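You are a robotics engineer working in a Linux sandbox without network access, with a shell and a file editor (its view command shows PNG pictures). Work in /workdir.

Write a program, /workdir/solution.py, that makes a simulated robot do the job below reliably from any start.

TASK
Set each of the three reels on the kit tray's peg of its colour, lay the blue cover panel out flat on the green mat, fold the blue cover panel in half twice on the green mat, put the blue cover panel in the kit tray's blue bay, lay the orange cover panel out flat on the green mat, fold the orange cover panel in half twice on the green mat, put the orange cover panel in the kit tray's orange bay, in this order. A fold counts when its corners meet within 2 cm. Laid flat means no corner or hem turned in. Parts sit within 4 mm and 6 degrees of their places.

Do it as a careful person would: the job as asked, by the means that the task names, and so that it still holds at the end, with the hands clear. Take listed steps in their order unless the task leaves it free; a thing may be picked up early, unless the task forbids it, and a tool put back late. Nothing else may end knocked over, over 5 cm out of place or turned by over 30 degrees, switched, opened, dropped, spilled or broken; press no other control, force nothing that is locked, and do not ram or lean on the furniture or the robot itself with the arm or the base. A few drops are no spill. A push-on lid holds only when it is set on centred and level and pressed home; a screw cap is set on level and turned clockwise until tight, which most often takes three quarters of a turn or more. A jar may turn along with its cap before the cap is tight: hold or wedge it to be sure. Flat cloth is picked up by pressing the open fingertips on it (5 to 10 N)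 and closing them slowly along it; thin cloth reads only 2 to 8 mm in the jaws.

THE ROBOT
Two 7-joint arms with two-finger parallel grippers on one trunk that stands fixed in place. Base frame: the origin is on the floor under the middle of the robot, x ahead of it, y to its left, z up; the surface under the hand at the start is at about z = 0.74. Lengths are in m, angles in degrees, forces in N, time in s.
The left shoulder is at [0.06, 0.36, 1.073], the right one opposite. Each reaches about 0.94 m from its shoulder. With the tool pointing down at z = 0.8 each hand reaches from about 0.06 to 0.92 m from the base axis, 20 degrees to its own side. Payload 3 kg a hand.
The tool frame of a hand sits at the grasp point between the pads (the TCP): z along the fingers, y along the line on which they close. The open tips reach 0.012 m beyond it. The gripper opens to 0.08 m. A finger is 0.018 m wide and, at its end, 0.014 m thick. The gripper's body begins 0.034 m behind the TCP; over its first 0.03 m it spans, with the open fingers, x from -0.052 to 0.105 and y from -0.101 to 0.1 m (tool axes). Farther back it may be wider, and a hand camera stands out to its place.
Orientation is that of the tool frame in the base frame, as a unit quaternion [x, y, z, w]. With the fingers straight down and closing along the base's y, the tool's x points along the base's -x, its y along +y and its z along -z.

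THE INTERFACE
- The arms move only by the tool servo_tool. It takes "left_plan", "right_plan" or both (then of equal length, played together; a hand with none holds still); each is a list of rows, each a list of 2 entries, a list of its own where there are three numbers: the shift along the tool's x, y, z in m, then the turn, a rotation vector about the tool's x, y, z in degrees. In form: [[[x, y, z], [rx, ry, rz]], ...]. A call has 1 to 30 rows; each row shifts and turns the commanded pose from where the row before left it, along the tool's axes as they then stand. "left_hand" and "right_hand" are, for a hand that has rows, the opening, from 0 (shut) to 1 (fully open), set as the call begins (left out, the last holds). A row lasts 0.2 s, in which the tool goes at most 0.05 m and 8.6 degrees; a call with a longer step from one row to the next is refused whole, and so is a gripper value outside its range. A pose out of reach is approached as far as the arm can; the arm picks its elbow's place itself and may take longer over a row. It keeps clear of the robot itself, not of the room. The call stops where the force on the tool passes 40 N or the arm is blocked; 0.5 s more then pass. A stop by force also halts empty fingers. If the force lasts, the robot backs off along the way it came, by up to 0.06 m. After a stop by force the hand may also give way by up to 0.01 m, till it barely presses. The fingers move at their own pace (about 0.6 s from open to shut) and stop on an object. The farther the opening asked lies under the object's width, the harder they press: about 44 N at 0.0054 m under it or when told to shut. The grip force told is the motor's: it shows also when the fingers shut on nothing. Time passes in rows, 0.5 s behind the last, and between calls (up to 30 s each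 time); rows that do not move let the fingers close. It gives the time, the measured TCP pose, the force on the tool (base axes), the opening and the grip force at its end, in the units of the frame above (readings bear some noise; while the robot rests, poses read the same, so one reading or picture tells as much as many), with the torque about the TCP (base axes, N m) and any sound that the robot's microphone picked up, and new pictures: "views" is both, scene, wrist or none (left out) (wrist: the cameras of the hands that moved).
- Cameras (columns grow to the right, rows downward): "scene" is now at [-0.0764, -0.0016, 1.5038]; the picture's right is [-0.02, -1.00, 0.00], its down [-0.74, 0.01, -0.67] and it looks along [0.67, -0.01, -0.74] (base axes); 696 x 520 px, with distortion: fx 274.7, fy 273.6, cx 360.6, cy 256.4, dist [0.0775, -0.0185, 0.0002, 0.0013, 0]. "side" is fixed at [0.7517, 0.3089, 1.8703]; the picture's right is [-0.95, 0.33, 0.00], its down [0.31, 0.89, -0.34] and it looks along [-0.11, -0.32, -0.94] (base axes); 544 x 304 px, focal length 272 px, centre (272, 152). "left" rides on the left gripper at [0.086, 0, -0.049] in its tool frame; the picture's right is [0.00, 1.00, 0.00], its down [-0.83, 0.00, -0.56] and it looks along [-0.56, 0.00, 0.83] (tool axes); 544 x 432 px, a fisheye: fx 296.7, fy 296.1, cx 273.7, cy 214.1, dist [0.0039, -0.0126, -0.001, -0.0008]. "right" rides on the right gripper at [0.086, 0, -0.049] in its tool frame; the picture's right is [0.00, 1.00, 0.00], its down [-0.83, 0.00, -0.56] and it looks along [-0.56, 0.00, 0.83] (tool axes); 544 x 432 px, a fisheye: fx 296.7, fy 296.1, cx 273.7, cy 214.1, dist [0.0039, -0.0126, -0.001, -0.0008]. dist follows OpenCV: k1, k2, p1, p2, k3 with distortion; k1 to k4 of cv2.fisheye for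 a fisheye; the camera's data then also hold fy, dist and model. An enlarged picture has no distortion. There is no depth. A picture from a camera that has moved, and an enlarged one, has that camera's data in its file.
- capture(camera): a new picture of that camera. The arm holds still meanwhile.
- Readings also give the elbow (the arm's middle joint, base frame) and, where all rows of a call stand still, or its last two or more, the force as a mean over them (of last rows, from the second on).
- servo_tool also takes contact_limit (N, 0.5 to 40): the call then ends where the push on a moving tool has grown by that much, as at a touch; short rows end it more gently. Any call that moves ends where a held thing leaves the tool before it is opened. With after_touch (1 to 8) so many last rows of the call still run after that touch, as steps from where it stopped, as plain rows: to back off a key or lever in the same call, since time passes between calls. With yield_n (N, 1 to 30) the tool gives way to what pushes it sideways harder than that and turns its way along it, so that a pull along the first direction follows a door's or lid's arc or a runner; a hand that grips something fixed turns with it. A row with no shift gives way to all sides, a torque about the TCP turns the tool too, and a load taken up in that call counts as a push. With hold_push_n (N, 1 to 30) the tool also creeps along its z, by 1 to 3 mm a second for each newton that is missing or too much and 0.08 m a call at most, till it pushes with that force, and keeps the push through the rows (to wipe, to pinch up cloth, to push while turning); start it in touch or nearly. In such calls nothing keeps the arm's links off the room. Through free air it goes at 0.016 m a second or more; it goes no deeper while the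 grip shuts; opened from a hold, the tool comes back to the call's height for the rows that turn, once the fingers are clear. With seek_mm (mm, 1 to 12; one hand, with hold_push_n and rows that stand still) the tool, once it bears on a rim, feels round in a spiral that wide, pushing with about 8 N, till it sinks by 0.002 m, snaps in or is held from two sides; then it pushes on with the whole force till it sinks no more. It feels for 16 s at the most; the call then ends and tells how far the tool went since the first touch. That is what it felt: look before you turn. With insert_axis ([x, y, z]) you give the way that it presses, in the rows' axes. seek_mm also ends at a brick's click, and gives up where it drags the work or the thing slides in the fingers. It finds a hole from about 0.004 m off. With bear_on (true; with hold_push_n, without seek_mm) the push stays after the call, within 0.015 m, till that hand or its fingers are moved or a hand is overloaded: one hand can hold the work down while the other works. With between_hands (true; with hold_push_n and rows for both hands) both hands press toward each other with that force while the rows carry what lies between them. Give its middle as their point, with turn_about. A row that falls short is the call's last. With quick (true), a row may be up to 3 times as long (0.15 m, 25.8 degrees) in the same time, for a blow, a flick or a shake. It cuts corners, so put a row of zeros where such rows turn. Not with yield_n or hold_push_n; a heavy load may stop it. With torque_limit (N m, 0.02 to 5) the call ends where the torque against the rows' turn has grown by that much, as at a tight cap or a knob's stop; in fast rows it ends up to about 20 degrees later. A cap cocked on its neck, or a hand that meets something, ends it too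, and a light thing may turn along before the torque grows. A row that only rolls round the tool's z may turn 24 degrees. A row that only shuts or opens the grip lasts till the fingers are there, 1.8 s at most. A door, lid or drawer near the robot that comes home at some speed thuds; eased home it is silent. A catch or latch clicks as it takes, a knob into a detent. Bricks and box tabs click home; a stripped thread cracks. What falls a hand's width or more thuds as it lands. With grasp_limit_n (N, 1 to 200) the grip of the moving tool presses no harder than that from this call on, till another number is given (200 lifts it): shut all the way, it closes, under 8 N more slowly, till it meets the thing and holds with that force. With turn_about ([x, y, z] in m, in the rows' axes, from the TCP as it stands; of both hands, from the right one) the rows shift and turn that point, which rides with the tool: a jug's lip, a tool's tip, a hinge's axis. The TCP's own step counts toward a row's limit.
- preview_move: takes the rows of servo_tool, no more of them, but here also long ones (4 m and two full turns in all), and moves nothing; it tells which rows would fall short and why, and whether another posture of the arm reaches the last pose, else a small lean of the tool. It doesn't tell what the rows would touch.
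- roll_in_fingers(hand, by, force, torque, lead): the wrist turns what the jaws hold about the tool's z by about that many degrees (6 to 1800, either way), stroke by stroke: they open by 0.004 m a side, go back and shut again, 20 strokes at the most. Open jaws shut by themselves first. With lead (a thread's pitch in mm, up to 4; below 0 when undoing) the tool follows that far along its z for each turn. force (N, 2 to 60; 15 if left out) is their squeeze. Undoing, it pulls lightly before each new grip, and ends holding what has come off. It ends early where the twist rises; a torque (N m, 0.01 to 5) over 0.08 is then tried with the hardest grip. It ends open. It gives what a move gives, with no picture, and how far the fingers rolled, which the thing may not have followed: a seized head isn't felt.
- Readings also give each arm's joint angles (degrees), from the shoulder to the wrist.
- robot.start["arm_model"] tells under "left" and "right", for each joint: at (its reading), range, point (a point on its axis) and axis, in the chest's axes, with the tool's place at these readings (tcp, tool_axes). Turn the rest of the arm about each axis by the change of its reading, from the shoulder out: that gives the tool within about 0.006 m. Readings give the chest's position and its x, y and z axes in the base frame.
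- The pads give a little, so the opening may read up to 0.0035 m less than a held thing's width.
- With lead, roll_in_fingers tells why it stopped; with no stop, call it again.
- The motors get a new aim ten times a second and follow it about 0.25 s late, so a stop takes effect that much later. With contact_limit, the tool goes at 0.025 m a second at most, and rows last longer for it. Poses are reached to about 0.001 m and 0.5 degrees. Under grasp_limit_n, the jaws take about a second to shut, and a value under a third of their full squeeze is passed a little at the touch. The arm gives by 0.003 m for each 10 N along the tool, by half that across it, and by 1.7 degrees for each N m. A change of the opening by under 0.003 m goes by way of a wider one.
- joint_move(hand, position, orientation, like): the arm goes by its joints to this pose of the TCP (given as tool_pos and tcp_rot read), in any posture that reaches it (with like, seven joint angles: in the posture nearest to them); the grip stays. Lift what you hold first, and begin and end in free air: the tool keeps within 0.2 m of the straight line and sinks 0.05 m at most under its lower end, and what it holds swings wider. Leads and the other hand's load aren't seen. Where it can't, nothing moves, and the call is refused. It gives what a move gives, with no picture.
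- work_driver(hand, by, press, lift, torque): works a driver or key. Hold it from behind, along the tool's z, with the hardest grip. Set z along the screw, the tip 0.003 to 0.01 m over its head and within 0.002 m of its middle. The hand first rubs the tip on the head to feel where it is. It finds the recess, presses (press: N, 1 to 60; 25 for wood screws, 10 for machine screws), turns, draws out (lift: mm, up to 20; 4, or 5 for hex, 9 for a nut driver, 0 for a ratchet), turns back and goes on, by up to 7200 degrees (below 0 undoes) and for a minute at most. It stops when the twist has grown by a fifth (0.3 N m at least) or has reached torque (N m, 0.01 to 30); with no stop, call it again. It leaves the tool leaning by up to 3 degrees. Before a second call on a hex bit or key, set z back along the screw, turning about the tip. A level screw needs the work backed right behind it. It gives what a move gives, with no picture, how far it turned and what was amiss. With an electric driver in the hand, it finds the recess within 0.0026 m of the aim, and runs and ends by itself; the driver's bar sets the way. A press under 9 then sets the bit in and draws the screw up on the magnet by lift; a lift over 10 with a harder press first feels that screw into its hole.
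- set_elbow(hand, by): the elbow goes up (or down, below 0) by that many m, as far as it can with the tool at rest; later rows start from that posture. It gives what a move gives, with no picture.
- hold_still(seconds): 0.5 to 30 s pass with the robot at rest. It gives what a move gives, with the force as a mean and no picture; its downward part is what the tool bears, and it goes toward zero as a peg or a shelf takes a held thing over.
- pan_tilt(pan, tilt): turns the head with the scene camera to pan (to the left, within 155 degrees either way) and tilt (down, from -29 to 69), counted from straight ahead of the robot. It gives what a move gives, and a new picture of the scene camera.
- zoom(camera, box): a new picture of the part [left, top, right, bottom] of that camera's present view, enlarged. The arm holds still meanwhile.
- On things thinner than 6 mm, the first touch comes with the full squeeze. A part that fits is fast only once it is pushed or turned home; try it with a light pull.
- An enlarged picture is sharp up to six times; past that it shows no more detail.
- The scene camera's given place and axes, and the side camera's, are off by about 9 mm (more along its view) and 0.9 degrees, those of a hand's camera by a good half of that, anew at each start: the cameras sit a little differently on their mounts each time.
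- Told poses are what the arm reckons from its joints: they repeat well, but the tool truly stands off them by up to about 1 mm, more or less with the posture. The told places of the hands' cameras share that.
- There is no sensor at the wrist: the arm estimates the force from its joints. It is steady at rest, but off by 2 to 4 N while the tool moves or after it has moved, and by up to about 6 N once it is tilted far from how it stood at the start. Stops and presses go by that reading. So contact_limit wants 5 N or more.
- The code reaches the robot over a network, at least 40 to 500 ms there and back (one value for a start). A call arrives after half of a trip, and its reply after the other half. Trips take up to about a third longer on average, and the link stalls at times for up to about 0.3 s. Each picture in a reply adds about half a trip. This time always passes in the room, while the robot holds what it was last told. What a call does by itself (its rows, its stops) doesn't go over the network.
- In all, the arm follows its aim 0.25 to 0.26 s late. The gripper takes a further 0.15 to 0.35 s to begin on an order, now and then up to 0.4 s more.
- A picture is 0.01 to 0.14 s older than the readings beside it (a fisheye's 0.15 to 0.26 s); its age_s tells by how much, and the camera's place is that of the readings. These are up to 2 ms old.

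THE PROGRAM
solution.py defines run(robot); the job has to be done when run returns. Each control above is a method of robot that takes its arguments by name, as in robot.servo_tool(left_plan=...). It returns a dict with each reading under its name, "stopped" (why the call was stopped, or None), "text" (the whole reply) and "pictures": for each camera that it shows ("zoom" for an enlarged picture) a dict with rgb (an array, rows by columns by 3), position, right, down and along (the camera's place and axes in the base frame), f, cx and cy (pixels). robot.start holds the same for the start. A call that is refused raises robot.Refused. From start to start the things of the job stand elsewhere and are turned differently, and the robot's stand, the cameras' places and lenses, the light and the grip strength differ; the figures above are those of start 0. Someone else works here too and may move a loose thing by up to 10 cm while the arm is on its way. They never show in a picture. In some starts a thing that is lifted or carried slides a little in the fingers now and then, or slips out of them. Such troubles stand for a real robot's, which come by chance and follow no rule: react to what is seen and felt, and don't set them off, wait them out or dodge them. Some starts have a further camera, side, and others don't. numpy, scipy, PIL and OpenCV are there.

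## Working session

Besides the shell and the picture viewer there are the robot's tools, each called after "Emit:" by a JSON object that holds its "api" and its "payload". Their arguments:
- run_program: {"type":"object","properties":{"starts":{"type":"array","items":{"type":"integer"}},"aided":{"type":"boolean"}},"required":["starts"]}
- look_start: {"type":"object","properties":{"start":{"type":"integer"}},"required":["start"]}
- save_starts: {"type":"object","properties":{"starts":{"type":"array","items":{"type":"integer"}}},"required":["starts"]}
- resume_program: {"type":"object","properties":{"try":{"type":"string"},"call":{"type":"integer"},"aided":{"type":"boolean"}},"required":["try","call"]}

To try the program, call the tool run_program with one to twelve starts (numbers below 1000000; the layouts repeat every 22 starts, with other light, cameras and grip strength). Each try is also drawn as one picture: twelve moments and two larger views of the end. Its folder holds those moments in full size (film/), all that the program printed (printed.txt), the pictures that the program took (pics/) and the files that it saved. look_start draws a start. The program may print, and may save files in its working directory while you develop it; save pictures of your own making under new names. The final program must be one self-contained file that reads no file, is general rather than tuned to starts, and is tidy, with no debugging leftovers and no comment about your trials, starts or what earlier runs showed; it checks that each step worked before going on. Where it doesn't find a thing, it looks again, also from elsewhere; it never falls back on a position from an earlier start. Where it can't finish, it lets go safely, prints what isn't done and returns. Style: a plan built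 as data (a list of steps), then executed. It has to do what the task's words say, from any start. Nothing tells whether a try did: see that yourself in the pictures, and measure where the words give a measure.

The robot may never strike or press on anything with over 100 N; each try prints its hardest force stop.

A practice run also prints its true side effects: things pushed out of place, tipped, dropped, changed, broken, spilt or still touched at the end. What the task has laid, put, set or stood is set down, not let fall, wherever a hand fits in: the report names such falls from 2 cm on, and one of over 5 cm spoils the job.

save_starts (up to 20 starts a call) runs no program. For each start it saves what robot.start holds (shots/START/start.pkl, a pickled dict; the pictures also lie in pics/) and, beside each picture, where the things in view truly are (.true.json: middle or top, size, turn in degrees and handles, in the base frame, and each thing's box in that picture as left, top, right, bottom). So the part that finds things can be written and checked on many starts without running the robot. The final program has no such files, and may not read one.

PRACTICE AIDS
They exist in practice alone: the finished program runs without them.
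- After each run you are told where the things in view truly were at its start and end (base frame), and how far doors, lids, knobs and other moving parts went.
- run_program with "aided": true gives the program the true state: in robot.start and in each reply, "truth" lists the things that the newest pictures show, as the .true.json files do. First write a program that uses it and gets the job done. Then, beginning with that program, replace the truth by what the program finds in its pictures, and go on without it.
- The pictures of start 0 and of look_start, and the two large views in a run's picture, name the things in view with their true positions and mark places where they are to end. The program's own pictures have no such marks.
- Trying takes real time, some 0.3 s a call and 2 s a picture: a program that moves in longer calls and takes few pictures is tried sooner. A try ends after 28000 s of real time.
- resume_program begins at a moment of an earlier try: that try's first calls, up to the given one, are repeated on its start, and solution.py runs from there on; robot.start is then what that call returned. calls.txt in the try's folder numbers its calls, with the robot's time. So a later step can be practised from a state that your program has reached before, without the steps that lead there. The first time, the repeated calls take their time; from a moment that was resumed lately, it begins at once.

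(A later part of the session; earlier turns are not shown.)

```bash
cd /workdir && cat src/e_reels.py src/f_tray.py
```

```text
def spot_reels(bench):
    """Looks the table over for the reels that are not on their pegs yet."""
    view = bench.overview()
    bench.reels = {}
    for colour in REELS.keys() - bench.mounted:
        xy = find_reel(view, colour, *bench.table, TABLE_Z + 0.001)
        if xy is not None:
            bench.reels[colour] = xy
    return view


def grip_depth(colour):
    return 0.16 * REELS[colour][1]


def grasp_reel(bench, hand, colour, grip):
    arms = bench.arms
    if arms.feel(hand, grip):
        raise Trouble(f'the hand met something on its way to the {colour} reel')
    arms.wait([hand], 3, jaws=0, grasp_limit_n=200)
    if abs(arms.width(hand) - 2 * REELS[colour][0]) > 0.005:
        raise Trouble(f'the jaws missed the {colour} reel')
    bench.picked[hand] = arms.at(hand)
    return arms.at(hand)


def take_reel(bench, hand, colour, grip):
    """Hovers, finds the reel anew with the hand's camera and shuts the jaws round its top."""
    arms, back = bench.arms, -attitude(grip).apply((0, 0, 1))[:2]
    arms.alone(hand, raised(grip, 0.105, 0.08 * back), jaws=0.08)
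    xy = find_reel(bench.eyes.camera(hand), colour, grip[:2] - 0.025, grip[:2] + 0.025, bench.floor(grip))
    if xy is None:
        raise Trouble(f'the {colour} reel is no longer where it was')
    grip = pose(xy, *grip[2:])
    arms.go(hand, raised(grip, 0.032, 0.02 * back))
    return grasp_reel(bench, hand, colour, grip)


def free_spot(bench, view, colour, now, fits):
    """A place for a reel, clear of everything else, near where it is now and within the right hand's easy reach."""
    chart = Chart(view, *bench.table, MAT_Z, 0.01)
    cloth = cv2.dilate(chart.opened(chart.mask('blue') | chart.mask('orange'), 0.08), chart.disc(0.10))
    things = bench.obstacles(without=colour)[:, :2]
    spots = chart.xy[6:-6, 6:-6][cloth[6:-6, 6:-6] == 0]
    for xy in sorted(spots, key=lambda xy: length(xy - now) + 10 * max(0, reach('right', xy) - REACH + 0.02)):
        if (reach('right', xy) > 0.4 and abs(bench.on_mat(xy)) > 0.032 and bench.tray.gap(xy) > 0
                and np.linalg.norm(things - xy, axis=1).min() > 0.07 and fits(xy)):
            return xy
    raise Trouble('there is no free place on the table')


def fetch_reel(bench, view, colour):
    """Brings a far reel nearer, with the fingers stretched out toward it."""
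    arms, xy, height = bench.arms, bench.reels[colour], REELS[colour][1]
    hand = 'right' if reach('right', xy) < max(0.86, reach('left', xy)) else 'left'
    out = heading(xy - SHOULDER[hand])
    pitch = float(np.interp(reach(hand, xy), [REACH, 0.83, 0.87, 0.90], [10, 25, 38, 50]))
    things = bench.obstacles(without=colour)
    grip = max((pose(xy, bench.floor(xy) + height - 0.011, out + 180 + aside, pitch) for aside in (0, -12, 12, -24, 24)),
               key=lambda q: min(clearance(q, things), 0.012) - (twist(hand, q) > 150))
    spot = free_spot(bench, view, colour, xy, lambda to: reach(hand, to) < max(REACH, reach(hand, xy) - 0.01)
                     and reach('right', to) < reach('right', xy) - 0.02 and clearance(pose(to, *grip[2:]), things) > 0.008)
    grip = take_reel(bench, hand, colour, grip)
    down = pose(spot, grip[2] + bench.floor(spot) - bench.floor(grip), *grip[3:])
    direct = all(np.linalg.norm(things[:, :2] - q[:2], axis=1).min() > 0.06 and clearance(raised(q, 0.012), things) > 0.01
                 for q in np.linspace(grip, down, 12))
    over = 0.015 if direct else 0.09
    arms.go(hand, raised(grip, over, -0.015 * towards(out)), raised(down, over), raised(down, 0.012), step=0.03)
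    arms.feel(hand, raised(down, -0.001))
    bench.let_go([hand])
    bench.reels[colour] = spot


def stand_reel(bench, view, colour, xy):
    """Takes a reel that lies on its side, tips it up by tilting the hand, and stands it on a free place."""
    arms, (radius, height), things = bench.arms, REELS[colour], bench.obstacles()
    hand = 'right' if reach('right', xy) < max(REACH, reach('left', xy)) else 'left'
    over = SHOULDER[hand] + unit(xy - SHOULDER[hand]) * min(reach(hand, xy), REACH)
    seen = find_lying(bench.eyes.above(hand, over, 0.21, easy_yaw(hand, xy) + 135 * (reach(hand, xy) > 0.6) * -SIDE[hand]),
                      colour, xy - 0.08, xy + 0.08, bench.tray)
    if seen is None:
        raise Trouble(f'the {colour} reel is no longer where it lay')
    xy, axis = seen
    grip = max((pose(xy - 0.008 * towards(yaw), bench.floor(xy) + radius + up, yaw, pitch)
                for yaw in (axis, axis + 180) for pitch in (-20, -10) for up in (0.002, 0.008)),
               key=lambda q: min(clearance(q, things), 0.004) - 1e-4 * q[4] - 0.1 * q[2] - (twist(hand, q) > 155)
               - max(0, reach(hand, wrist(q)) - REACH))
    upright = lambda to: pose(to, bench.floor(to) + height / 2 + 0.009, heading(to - SHOULDER[hand]) + 180, 54)
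    down = upright(free_spot(bench, view, colour, xy, lambda to: 0.55 < reach(hand, to) < 0.8 and clearance(upright(to), things) > 0.015))
    arms.go(hand, pose(grip, 0.88, *grip[3:]), raised(grip, 0.045))
    grip = grasp_reel(bench, hand, colour, grip)
    arms.go(hand, pose(grip, 0.88, *grip[3:]), pose(down, 0.88, down[3]), pose(down, 0.88, *down[3:]), raised(down, 0.02), step=0.03)
    arms.feel(hand, down)
    bench.let_go([hand], z=0.9)


def mount_reel(bench, colour):
    """Takes an upright reel from above and lowers it over its peg."""
    arms, xy, height = bench.arms, bench.reels[colour], REELS[colour][1]
    below = height - grip_depth(colour)
    yaw = wrap(bench.tray.yaw, easy_yaw('right', bench.tray.middle), 180)
    things = bench.obstacles(without=colour)
    grip = max((pose(xy, bench.floor(xy) + below, easy_yaw('right', xy) + turn) for turn in range(-135, 136, 15)),
               key=lambda q: min(clearance(q, things), 0.02) - 1e-5 * abs(q[3] - yaw))
    grip = take_reel(bench, 'right', colour, grip)
    above = lambda gap: pose(bench.tray.peg(colour), PEG_Z + below + gap, yaw)
    arms.go('right', pose(grip, PEG_Z + below + 0.035, grip[3]), above(0.06), step=0.035)
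    if not bench.track_tray(bench.eyes.camera('right')):
        raise Trouble('the tray is no longer where it was')
    arms.go('right', above(0.018))
    seated = above(STRIP_Z - PEG_Z - 0.004)
    for spiral in (6, 10, None):
        arms.feel('right', pose(arms.at('right'), *seated[2:]))
        if arms.at('right')[2] < seated[2] + 0.024:
            break
        if not spiral:
            arms.go('right', above(0.04))
            raise Trouble(f'the {colour} reel does not go over its peg')
        arms.wait(['right'], 3, hold_push_n=8, seek_mm=spiral)
    bench.let_go(['right'], z=0.90)
    view = bench.eyes.camera('right')
    bench.track_tray(view)
    if not reel_shows(view, colour, bench.tray.peg(colour), STRIP_Z + bench.rise(bench.tray)):
        raise Trouble(f'the {colour} reel does not sit on its peg')
    bench.mounted.add(colour)
    del bench.reels[colour]


def set_reel(bench):
    """Sets the nearest of the loose reels on its peg."""
    view = spot_reels(bench)
    for colour in sorted(REELS.keys() - bench.mounted - bench.reels.keys()):
        lying = find_lying(view, colour, *bench.table, bench.tray)
        if lying:
            stand_reel(bench, view, colour, lying[0])
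            view = spot_reels(bench)
    if not bench.reels:
        raise Trouble('no reel is to be seen on the table')
    colour = min(bench.reels, key=lambda c: reach('right', bench.reels[c]))
    while reach('right', bench.reels[colour]) > REACH:
        fetch_reel(bench, view, colour)
    mount_reel(bench, colour)


class Hold:
    """A hand at an edge of the cloth, steered by the tip of the finger that comes from outside."""

    def __init__(self, edge, inward, yaw, pitch, floor=MAT_Z):
        self.edge, self.inward, self.yaw, self.pitch, self.floor = edge, inward, yaw, pitch, floor

    def pose(self, along, up, lean=0.0, jaws=0.0, aside=0.0):
        side = np.sign(towards(self.yaw + 90) @ towards(self.inward))
        z = self.floor + up + tip_height(self.pitch) - TIP * math.cos(math.radians(self.pitch))
        q = pose(self.edge + turned((along, aside), self.inward), z, self.yaw, self.pitch, -side * lean)
        q[:3] += attitude(q).apply((0, side * jaws / 2, -TIP))
        return q


def side_by_side(middle, inward, floor=MAT_Z):
    """Both hands' holds along one edge."""
    return {hand: Hold(middle + SIDE[hand] * SPAN / 2 * towards(inward + 90), inward, inward - 90 * SIDE[hand], SPLAY, floor)
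            for hand in HANDS}


def bay_holds(bench, tray, colour):
    """The holds in which the hands have laid a folded panel into its bay, its crease along the outer wall."""
    side = np.sign(BAY_AT[colour])
    return side_by_side(tray.place((0, side * (TRAY_HALF[1] - 0.012))), wrap(tray.yaw - 90 * side), BAY_Z + bench.rise(tray))


def bay_in_reach(bench, tray, colour, margin):
    """Whether the bay faces the robot, both hands reach it, and they have room at the folded panel."""
    holds, things = bay_holds(bench, tray, colour), bench.obstacles(tray=tray)
    crease = np.array([bench.table[0, 0] + 0.125, bench.handy])
    return (abs(holds['left'].inward) < 28 - 400 * margin
            and all(0.29 + margin < reach(hand, wrist(hold.pose(along, 0))) < REACH + 0.01 - margin
                    for hand, hold in holds.items() for along in (0.02, 0.16))
            and clearance(side_by_side(crease, 0)['right'].pose(0.04, 0), things) > margin)


def mat_is_free(bench, tray, margin):
    """Whether the tray leaves room for an open panel, and for the right hand at the ends of both folds."""
    things, far = bench.obstacles(tray=tray), bench.table[0, 0] + 0.25
    poses = [pose((far, bench.handy - 0.085), 0.765, 180, -8), pose(bench.mat + (0.11, -0.02), 0.757, 180, -8),
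             side_by_side(np.array([far, bench.handy]), 0)['right'].pose(0, 0.010, -18),
             side_by_side(np.array([bench.table[0, 0], bench.handy]), 0, TABLE_Z)['right'].pose(-0.02, -0.019, 22, 0.08)]
    return ((np.abs(tray.walls() - bench.mat - PANEL_AT) - PANEL / 2).max(1).min() > 0.012 + margin
            and min(clearance(q, things) for q in poses) > margin)


def best_stroke(bench, goal):
    """By which wall to take the tray, and its poses on the way to the goal, or part of the way if the hand cannot follow.
    The side that is not lifted should not have to climb the mat's rim."""
    start, options = bench.tray, []
    walls = [((0, side * (TRAY_HALF[1] - 0.0015)), 90 * side) for side in (1, -1)]
    walls += [((side * (TRAY_HALF[0] - 0.0015), y), 90 - 90 * side) for side in (1, -1) for y in (-0.115, 0.115)]
    least = wrap(goal.yaw - start.yaw)
    for share, turn in itertools.product((1, 0.5), {least, wrap(least, -125 * np.sign(least)) if abs(least) > 120 else least}):
        stages = [Tray(start.middle + s * (goal.middle - start.middle), start.yaw + s * turn) for s in np.linspace(0, share, 13)]
        for tray in stages[1:]:
            tray.middle[1] += max(0, bench.table[0, 1] + 0.012 - tray.corners()[:, 1].min())
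        tall = [things[things[:, 2] > 0.78] for things in (bench.obstacles(tray=tray) for tray in stages)]
        for (spot, out), half in itertools.product(walls, (90, -90)):
            poses = [pose(tray.place(spot), STRIP_Z - 0.003, tray.yaw + out + half) for tray in stages]
            if all(0.3 < reach('right', q) < REACH and twist('right', q) < 148 and clearance(q, things) > 0.008
                   for q, things in zip(poses, tall)):
                low = np.argsort(start.local(start.corners()) @ towards(out))[:2]
                on_mat = np.array([bench.on_mat(np.linspace(*tray.corners()[low], 9)).max() > 0 for tray in stages])
                lead = unit(poses[-1][:2] - poses[0][:2] + 1e-6) @ unit(poses[6][:2] - stages[6].middle)
                cost = 4 * np.sum(on_mat[1:] & ~on_mat[:-1]) + 5 * (1 - share) - 0.5 * lead + twist('right', poses[6]) / 1000
                options.append((cost + abs(turn) / 400, stages, spot, out, half))
    if not options:
        raise Trouble('there is no way to move the tray')
    return min(options, key=lambda option: option[0])[1:]


def shift_tray(bench, goal):
    """Takes the tray by a wall, lifts that side a little and draws the tray toward the goal."""
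    arms, z = bench.arms, STRIP_Z - 0.003
    stages, spot, out, half = best_stroke(bench, goal)
    grip = lambda tray: pose(tray.place(spot), z, tray.yaw + out + half)
    arms.alone('right', raised(grip(stages[0]), 0.16), jaws=0.02)
    bench.track_tray(bench.eyes.camera('right'))
    start, outside = bench.tray, 0.004 * towards(bench.tray.yaw + out)
    arms.go('right', raised(grip(start), 0.025, outside))
    if arms.feel('right', raised(grip(start), 0, outside)):
        raise Trouble("the hand met something at the tray's wall")
    arms.go('right', grip(start), rest=2, jaws=0, grasp_limit_n=200)
    if not 0.0008 < arms.width('right') < 0.007:
        raise Trouble("the jaws missed the tray's wall")
    arms.glide({'right': [raised(grip(tray), 0.007) for tray in [start] + stages[1:]]}, step=0.02, turn=5)
    end = arms.at('right')
    arms.glide({'right': [pose(end, z, end[3])]}, step=0.005)
    bench.let_go(['right'], jaws=0.012)
    bench.tray = Tray(end[:2] - turned(spot, end[3] - out - half), end[3] - out - half)
    bench.overview()


def place_tray(bench, colour, suits):
    """Unless it suits as it stands, moves the tray to the nearest place that does, best one that suits the whole panel's work."""
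    bench.overview()
    facing = 90 * np.sign(BAY_AT[colour])
    places = [Tray(bench.mat + (x, y), facing + turn) for x, y, turn in
              itertools.product(np.arange(-0.02, 0.21, 0.02), np.arange(-0.44, -0.15, 0.01), range(-16, 17, 8))]
    places = [tray for tray in places if np.all(tray.corners() > np.maximum(bench.table[0] + (-0.04, 0.004), (0.26, -1)))]
    for _ in range(5):
        if suits(bench.tray, 0.004):
            return
        fitting = [tray for tray in sorted(places, key=bench.tray.apart) if suits(tray, 0.018)]
        if not fitting:
            break
        shift_tray(bench, next((tray for tray in fitting if mat_is_free(bench, tray, 0.018)
                                and bay_in_reach(bench, tray, colour, 0.018)), fitting[0]))
    raise Trouble('the tray does not stand where it is needed')


def clear_mat(bench, colour):
    """Moves the tray out of the panel's way, with that panel's bay toward the robot."""
    place_tray(bench, colour, lambda tray, margin: abs(bay_holds(bench, tray, colour)['left'].inward) < 24 and mat_is_free(bench, tray, margin))


def draw_tray_near(bench, colour):
    place_tray(bench, colour, lambda tray, margin: bay_in_reach(bench, tray, colour, margin)
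               and tray.gap(bench.cloth.rim).min() > 0.01 + margin)


def return_tray(bench):
    bench.overview()
    for _ in range(4):
        if bench.tray.apart(bench.tray_home) > 0.03:
            shift_tray(bench, bench.tray_home)
    if bench.tray.apart(bench.tray_home) > 0.045:
        raise Trouble('the tray is not back in its place')
```

```bash
cd /workdir && cat src/g_cloth.py src/z_plan.py
```

```text
def see_panel(bench, colour, whole_table=True, hint=0.0):
    """The panel's outline by the head camera: anywhere left of the tray, or more exactly on the mat."""
    low, high = (bench.mat - (0.25, 0.24), bench.table[1]) if whole_table else (bench.mat - 0.22, bench.mat + 0.22)
    sheet = find_sheet(bench.eyes.head(low, high), colour, low, high, hint)
    if sheet is None:
        raise Trouble(f'the {colour} panel is not to be seen')
    return sheet.by_three_corners() if whole_table else sheet


def see_from_above(bench, colour, xy, hint):
    """The outline of a folded panel, free of the error that its thickness causes in a slanting view."""
    yaw = wrap(hint + 90, easy_yaw('right', xy), 180)
    xy = SHOULDER['right'] + unit(xy - SHOULDER['right']) * min(reach('right', xy), 0.7)
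    sheet = find_sheet(bench.eyes.above('right', xy, 0.28, yaw), colour, xy - 0.24, xy + 0.24, hint, MAT_Z + 0.003)
    if sheet is None:
        raise Trouble(f'the {colour} panel is not to be seen')
    return sheet


def sink(arms, depths, rows):
    return arms.play({hand: np.linspace(arms.at(hand), raised(arms.at(hand), -depth), rows + 1) for hand, depth in depths.items()}, rest=2)


def press(arms, touches, jaws, force):
    """Sets the open fingertips down in the poses where they just touch, and loads them with that force."""
    arms.move({hand: [raised(q, 0.05), raised(q, 0.02)] for hand, q in touches.items()}, jaws=jaws)
    for _ in range(6):
        arms.move({hand: [raised(q, 0.007), raised(q, 0.002)] for hand, q in touches.items()})
        stopped = sink(arms, {hand: arms.at(hand)[2] - q[2] + force * GIVE for hand, q in touches.items()}, 5)
        for _ in range(2):
            if not stopped and any(abs(arms.push(hand) - force) > 2.8 for hand in touches):
                stopped = sink(arms, {hand: np.clip((force - arms.push(hand)) * GIVE, -0.001, 0.002) for hand in touches}, 2)
        if not stopped:
            return
    raise Trouble('the fingertips do not come to rest on the cloth')


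def slide(bench, sheet, goal, turn, beyond=0.0):
    """Presses two fingertips on a flat panel, as far ahead as can be, and draws it along. Tells whether there was a way."""
    arms, shift, things = bench.arms, goal - sheet.middle, bench.obstacles()
    ahead = heading(shift)
    follow = lambda xy: np.array([sheet.middle + s * shift + turned(xy - sheet.middle, s * turn) for s in np.linspace(0, 1, 9)])
    options = []
    for x, y, yaw in itertools.product(np.arange(-0.15, 0.151, 0.01), np.arange(-0.15, 0.151, 0.01), (0, 90)):
        spot = sheet.middle + turned((x, y), sheet.yaw)
        off = turned(spot - sheet.middle, -ahead) - (min(0.17, 0.06 + 2 * length(shift)), 0)
        options.append((length(off * (1, 2)) + 0.03 * abs(towards(sheet.yaw + yaw + 90) @ towards(ahead)), spot, sheet.yaw + yaw))
    best = (np.inf, None, None)
    for cost, spot, yaw in sorted(options, key=lambda option: option[0]):
        if cost > best[0]:
            break
        tips = [spot + side * 0.047 * towards(yaw + 90) for side in (1, -1)]
        tracks = np.concatenate([follow(tip) for tip in tips])
        level = bench.on_mat(tracks)
        if (level.min() < 0.011 and level.max() > -0.011 or tracks[:, 0].min() < max(beyond, bench.table[0, 0] + 0.02)
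                or min(map(sheet.inside, tips)) < 0.015):
            continue
        for hand, half, pitch in itertools.product(HANDS, (0, 180), (0, 20)):
            z = bench.floor(tips[0]) + tip_height(pitch) + LAYER
            way = [pose(xy, z, yaw + half + turn * i / 8, pitch) for i, xy in enumerate(follow(spot))]
            reaches = [reach(hand, wrist(q)) for q in way[::4]]
            outward = level.min() > 0 and reaches[-1] > reaches[0]
            extra = max(0, 0.56 - min(reaches)) * (3 if outward else 0.3) + twist(hand, way[4]) / 1e4 + pitch / 500
            if (cost + extra < best[0] and max(reaches) < REACH and max(twist(hand, q) for q in way) < 140
                    and min(clearance(q, things) for q in way) > 0.008):
                best = cost + extra, hand, way
    _, hand, way = best
    if hand is None:
        return False
    arms.alone(hand, raised(way[0], 0.105), jaws=0.08, elbows_out=True)
    press(arms, {hand: way[0]}, 0.08, 6)
    arms.glide({hand: [pose(way[-1], arms.at(hand)[2], *way[-1][3:])]}, step=0.012, turn=3, hold_push_n=7)
    arms.park([hand])
    return True


def bring(bench, sheet, goal, turn=None, beyond=0.0):
    """Slides the panel to that place, or as much of the way as the hands can. Unless a turn is given, it ends square to the mat."""
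    if turn is None:
        across, along = np.linalg.norm(np.diff(sheet.corners[:3], axis=0), axis=1)
        turn = wrap(-sheet.yaw + 90 * (across > along + 0.03), 0, 180)
    if not any(slide(bench, sheet, sheet.middle + share * (goal - sheet.middle), share * turn, beyond) for share in (1, 0.7, 0.4)):
        raise Trouble('there is no way to slide the panel')


def pinch(bench, touches, jaws=0.055, force=8):
    """Gathers a pleat of one layer between the fingertips."""
    arms = bench.arms
    press(arms, touches, jaws, force)
    bench.picked.update(touches)
    arms.wait(touches, 1, jaws=0, grasp_limit_n=1.5 * force)
    arms.wait(touches, 2, jaws=0, grasp_limit_n=200)
    if not all(0.0008 < arms.width(hand) < 0.016 for hand in touches):
        raise Trouble('the fingers did not get hold of the cloth')


def draw_onto_mat(bench, sheet):
    """Turns up the middle of the edge that lies along the mat, and draws the panel over the mat's rim by it."""
    arms = bench.arms
    edge = sheet.edge(sheet.middle, -90)
    hand = 'right' if reach('right', edge) < REACH else 'left'
    hold = Hold(edge, sheet.yaw + 90, sheet.yaw, 0, TABLE_Z)
    peel(bench, {hand: hold}, PEEL_SINGLE, 0.044)
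    end = Hold(bench.mat - (0, PANEL[1] / 2 + 0.006), 90, 0, 0)
    arms.go(hand, hold.pose(0.024, 0.016), hold.pose(-0.07, 0.016), step=0.01)
    arms.go(hand, end.pose(0.07, 0.015), end.pose(0.02, 0.006, 10), step=0.02)
    arms.wait([hand], 1, jaws=0.008)
    bench.picked.clear()
    arms.go(hand, end.pose(0.012, 0.010, 5), end.pose(-0.003, 0.02), step=0.008, jaws=0.035)
    arms.park()


def set_aside(bench, colour):
    """Slides a panel off the other one and away, but for a corner that stays on the mat and later leads it back over the rim."""
    for _ in range(3):
        sheet = see_panel(bench, colour)
        if (sheet.rim - bench.mat)[:, 0].min() > 0.127:
            return
        turn = np.clip(sheet.yaw, -12, -6) - sheet.yaw
        bring(bench, sheet, bench.mat + (0.141, 0.155) + turned(sheet.middle - sheet.corners[0], turn), turn, bench.mat[0] + 0.10)


def lay_flat(bench, colour):
    """Draws the panel from its place on the table onto the mat, till it lies there open and square.
    Its leading edge would tuck under at the mat's rim, so it is lifted over unless it lies on the mat already."""
    mat = bench.mat
    bench.arms.park()
    if colour == 'blue':
        set_aside(bench, 'orange')
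    for _ in range(10):
        sheet = see_panel(bench, colour)
        x, y = sheet.middle - mat
        if bench.on_mat(sheet.rim).min() > -0.016:
            if not see_panel(bench, colour, whole_table=False).is_flat():
                raise Trouble(f'the {colour} panel does not lie open')
            return
        if bench.on_mat(sheet.rim).max() < 0.004 or (sheet.corners[1] - mat)[1] > MAT_HALF[1] + 0.0025:
            if abs(x) < 0.03 and bench.on_mat(sheet.rim).max() < -0.016:
                draw_onto_mat(bench, sheet)
            else:
                bring(bench, sheet, mat + (0, 0.405))
        elif abs(x - PANEL_AT[0]) < 0.04 and y < 0.335:
            bring(bench, sheet, mat + PANEL_AT)
        else:
            bring(bench, sheet, mat + (PANEL_AT[0] - 0.008, min(y, 0.315)))
    raise Trouble(f'the {colour} panel does not come onto the mat')


def fold_once(bench, colour):
    """Lifts the panel by both ends of its middle line and lays it down doubled: the crease to the right,
    and the near hem, with both its layers, a little over the table's edge."""
    arms = bench.arms
    arms.park()
    sheet = see_panel(bench, colour, whole_table=False)
    if sheet.area < 0.93 * PANEL.prod():
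        raise Trouble(f'the {colour} panel does not lie open')
    recess = sheet.local(sheet.corners[[0, 3]])[:, 0] - sheet.local(sheet.edge(sheet.middle, sheet.yaw + 180))[0]
    aims = np.array([-0.001, 0.001]) - 0.001 * np.sign(recess.mean())
    near, far = (sheet.edge(sheet.middle + aim * towards(sheet.yaw + 90), sheet.yaw + way) - TUNE['inset'] * towards(sheet.yaw + way)
                 for way, aim in zip((180, 0), aims))
    middle, half, line = (near + far) / 2, length(far - near) / 2, heading(far - near)

    def hands(xy, z, yaw):
        return {hand: pose(xy - SIDE[hand] * half * towards(yaw), z, yaw + 180, SIDE[hand] * TUNE['pitch']) for hand in HANDS}

    arms.travel(hands(middle, 0.87, line), jaws=TUNE['jaws'], elbows_out=True)
    pinch(bench, hands(middle, MAT_Z + LAYER + tip_height(TUNE['pitch']), line), TUNE['jaws'])
    slant = float(np.clip(heading((PANEL[1] / 2, recess.max() + 0.002)), 0, 6))
    end = np.array([bench.table[0, 0] - TUNE['over'] + TUNE['inset'] + half, bench.handy - PANEL[1] / 4])
    stages = [hands(middle, 0.80, line)] + [hands(end + y * towards(slant + 90), z, slant) for y, z in
                                            ((0.07, 0.915), (0.21, 0.92), (0.17, 0.885), (0.04, 0.78), (0, 0.765))]
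    arms.move({hand: [stage[hand] for stage in stages] for hand in HANDS}, step=0.025)
    bench.let_go(HANDS, jaws=0.06)
    arms.park()
    bench.cloth = see_from_above(bench, colour, end + (0, PANEL[1] / 4), 0)
    if not 0.45 < bench.cloth.area / PANEL.prod() < 0.56:
        raise Trouble('the first fold is poor')


def peel(bench, holds, way, jaws):
    """One finger of each hand pushes the edge up and over, with all its layers; then the other finger shuts on it."""
    arms = bench.arms
    poses = lambda spot, gap: {hand: hold.pose(*spot, gap) for hand, hold in holds.items()}
    touches = poses(way[0], jaws)
    arms.park([hand for hand in HANDS if hand not in holds])
    arms.travel({hand: raised(q, 0.11) for hand, q in touches.items()}, jaws=jaws, elbows_out=True)
    press(arms, touches, jaws, 4)
    sunk = {hand: arms.at(hand)[2] - q[2] for hand, q in touches.items()}
    for spot in way[1:]:
        arms.glide({hand: [raised(q, sunk[hand] * (spot[1] == 0))] for hand, q in poses(spot, jaws).items()}, step=0.004, turn=4)
    shut_on(bench, holds, way[-1], jaws)


def shut_on(bench, holds, spot, jaws):
    """The inner finger of each hand shuts on the outer one, which stays where it is."""
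    arms = bench.arms
    poses = lambda gap: {hand: hold.pose(*spot, gap) for hand, hold in holds.items()}
    bench.picked.update(poses(0))
    for gap in jaws * np.array([0.75, 0.5, 0.25, 0]):
        arms.play({hand: [poses(gap + jaws / 4)[hand], q] for hand, q in poses(gap).items()}, rest=1, jaws=gap, grasp_limit_n=200)
    arms.wait(holds, 2, jaws=0)
    if not all(0.0008 < arms.width(hand) < 0.008 for hand in holds):
        raise Trouble('the fingers did not get hold of the cloth')


def take_hem(bench, holds, overhangs):
    """One finger of each hand goes under the hem that hangs over the table's edge and lifts it into the jaws."""
    arms, lean, deep = bench.arms, TUNE['lean'], TUNE['deep']
    ways = {}
    for hand, hold in holds.items():
        touch = min(-0.004, (deep - 0.003) * math.tan(math.radians(lean)) - overhangs[hand])
        spots = [(touch - 0.016, 0.03), (touch - 0.016, -deep), (touch, -deep), (min(-0.004, touch + 0.005), -0.010),
                 (-0.003, -0.002), (TUNE['clamp'] / 2 - 0.001, 0.005), (TUNE['clamp'], 0.010)]
        ways[hand] = [hold.pose(*spot, lean, 0.08) for spot in spots]
    arms.travel({hand: raised(hold.pose(0.03, 0.10, 10, 0.08), 0, (0, 0.05 * SIDE[hand])) for hand, hold in holds.items()},
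                jaws=0.08, elbows_out=True)
    arms.move({hand: way[:2] for hand, way in ways.items()}, step=0.025, rest=1)
    arms.move({hand: way[2:] for hand, way in ways.items()}, step=0.005, rest=1)
    shut_on(bench, holds, (TUNE['clamp'], 0.010, lean), 0.08)


def fold_again(bench, colour):
    """Takes the doubled panel's near hem in both hands and lays it over onto the far one."""
    arms, sheet, rim = bench.arms, bench.cloth, bench.table[0, 0]
    far, near = sheet.corners[2:]
    along = unit(far - near)
    holds = side_by_side(np.array([rim, near[1] - 0.021 - SPAN / 2]), 0, TABLE_Z)
    hems = {hand: sheet.edge(hold.edge + (0.05, 0), 180) for hand, hold in holds.items()}
    take_hem(bench, holds, {hand: rim - hem[0] for hand, hem in hems.items()})
    ends = {}
    for hand, hem in hems.items():
        mirrored = ((near + far - 2 * hem) @ along) * along
        across = sheet.edge(hem + 0.2 * along, heading(along)) - hem
        ends[hand] = (mirrored + across) / 2 - (2 * (rim - hem[0]) + TUNE['end']) * along

    def both(*stages, **options):
        arms.move({hand: [hold.pose(share * ends[hand][0] + ahead, up, lean, aside=ends[hand][1] * min(1, share + ahead / 0.25))
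                          for share, ahead, up, lean in stages] for hand, hold in holds.items()}, rest=1, **options)

    for stages in ([(0, 0.030, 0.040, 15), (0, 0.082, 0.090, 5)], [(0.5, 0, 0.126, 0)], [(1, -0.078, 0.084, -5)], [(1, -0.025, 0.036, -12)],
                   [(1, -0.008, 0.017, -16), (1, 0, 0.010, -18)]):
        both(*stages, step=TUNE['step'])
    both((1, 0, 0.010, -18), jaws=0.008)
    both((1, 0.004, 0.014, -12), (1, 0.018, 0.027, -5), step=0.008, jaws=0.035)
    bench.picked.clear()
    both((1, 0.018, 0.06, 0), (0.5, 0, 0.13, 0))
    bench.cloth = see_from_above(bench, colour, far + turned((-0.07, -0.085), sheet.yaw), 0)
    if not 0.21 < bench.cloth.area / PANEL.prod() < 0.3:
        raise Trouble('the second fold is poor')


def scoop(bench, at):
    """One fingertip of each hand pins the folded panel behind its crease; the other rolls the crease up against it."""
    arms, gaps = bench.arms, np.linspace(TUNE['depth'] + 0.008, 0.010, 9)
    touches = {hand: at(hand, 0, 0.003, gaps[0]) for hand in HANDS}
    arms.travel({hand: raised(q, 0.11, (0, 0.05 * SIDE[hand])) for hand, q in touches.items()}, jaws=gaps[0])
    press(arms, touches, gaps[0], TUNE['pin'])
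    bench.picked.update(touches)
    sunk = {hand: arms.at(hand)[2] - q[2] + 0.003 for hand, q in touches.items()}
    for wide, gap in zip(gaps[:-1], gaps[1:]):
        arms.play({hand: [at(hand, 0, sunk[hand], wide), at(hand, 0, sunk[hand], gap)] for hand in HANDS}, jaws=gap, grasp_limit_n=200)
    arms.wait(HANDS, 4, jaws=0, grasp_limit_n=TUNE['limit'])
    if not all(0.0012 < arms.width(hand) < 0.02 for hand in HANDS):
        raise Trouble('the fingers did not get hold of the cloth')


def stow(bench, colour):
    """Takes the folded panel by its second crease in both hands and trails it across its bay, from the pegs outward."""
    arms, hang = bench.arms, PACKET - TUNE['depth']
    packet = see_from_above(bench, colour, bench.cloth.middle, 0)
    left, right = (packet.edge(packet.middle + side * SPAN / 2 * towards(packet.yaw + 90), packet.yaw + 180) for side in (1, -1))
    pick, drop = (lambda hand, along, up, jaws=0.010, holds=holds: holds[hand].pose(TUNE['depth'] + along - jaws, up, 0, jaws) for holds in
                  (side_by_side((left + right) / 2, heading(left - right) - 90), bay_holds(bench, bench.tray, colour)))

    def both(at, *spots, **options):
        arms.move({hand: [at(hand, *spot) for spot in spots] for hand in HANDS}, **options)

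    arms.park(['right'])
    scoop(bench, pick)
    both(pick, (0.01, 0.03), (0.5 * hang, 0.85 * hang), (0.7 * hang, hang + 0.05), (0.7 * hang, hang + 0.11), step=0.025)
    both(drop, (hang - 0.015, hang + 0.11), step=0.025, rest=2)
    both(drop, (hang - 0.015, hang + 0.045), (hang + 0.012, hang + 0.03), (hang, hang + 0.008), (hang - 0.04, hang - 0.02),
         (0.03, 0.04), (0, 0.008), step=0.018, rest=1)
    both(drop, (0, 0.008, 0.018), jaws=0.018)
    bench.picked.clear()
    both(drop, (0, 0.010, 0.028), jaws=0.028, grasp_limit_n=200)
    both(drop, (0, 0.04, 0.028), step=0.01)
    bench.cloth = see_from_above(bench, colour, bench.tray.place((0, BAY_AT[colour])), bench.tray.yaw + 90)


def make_plan():
    """The job as a list of steps: what is to be done, by which function, with which arguments."""
    plan = [('find the mat', Bench.find_mat, ())]
    plan += [(f'set reel {number} of {len(REELS)} on its peg', set_reel, ()) for number in range(1, len(REELS) + 1)]
    for colour in ('blue', 'orange'):
        plan += [(f'make room for the {colour} panel', clear_mat, (colour,)),
                 (f'lay the {colour} panel out flat on the mat', lay_flat, (colour,)),
                 (f'fold the {colour} panel in half', fold_once, (colour,)),
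                 (f'fold the {colour} panel in half again', fold_again, (colour,)),
                 (f'bring the {colour} bay within reach', draw_tray_near, (colour,)),
                 (f'put the {colour} panel in its bay', stow, (colour,))]
    return plan + [('put the tray back', return_tray, ())]


def carry_out(bench, name, action, arguments, attempts=6):
    for _ in range(attempts):
        try:
            action(bench, *arguments)
            return True
        except Trouble as trouble:
            print(f'{name}: {trouble}')
            bench.recover()
    return False


def run(robot):
    bench = Bench(robot)
    plan = make_plan()
    for number, step in enumerate(plan):
        if not carry_out(bench, *step):
            print('Not done:', '; '.join(name for name, _, _ in plan[number:]))
            break
    else:
        print('The job is done.')
    carry_out(bench, 'clear the hands', lambda b: b.arms.park(), (), 2)
```

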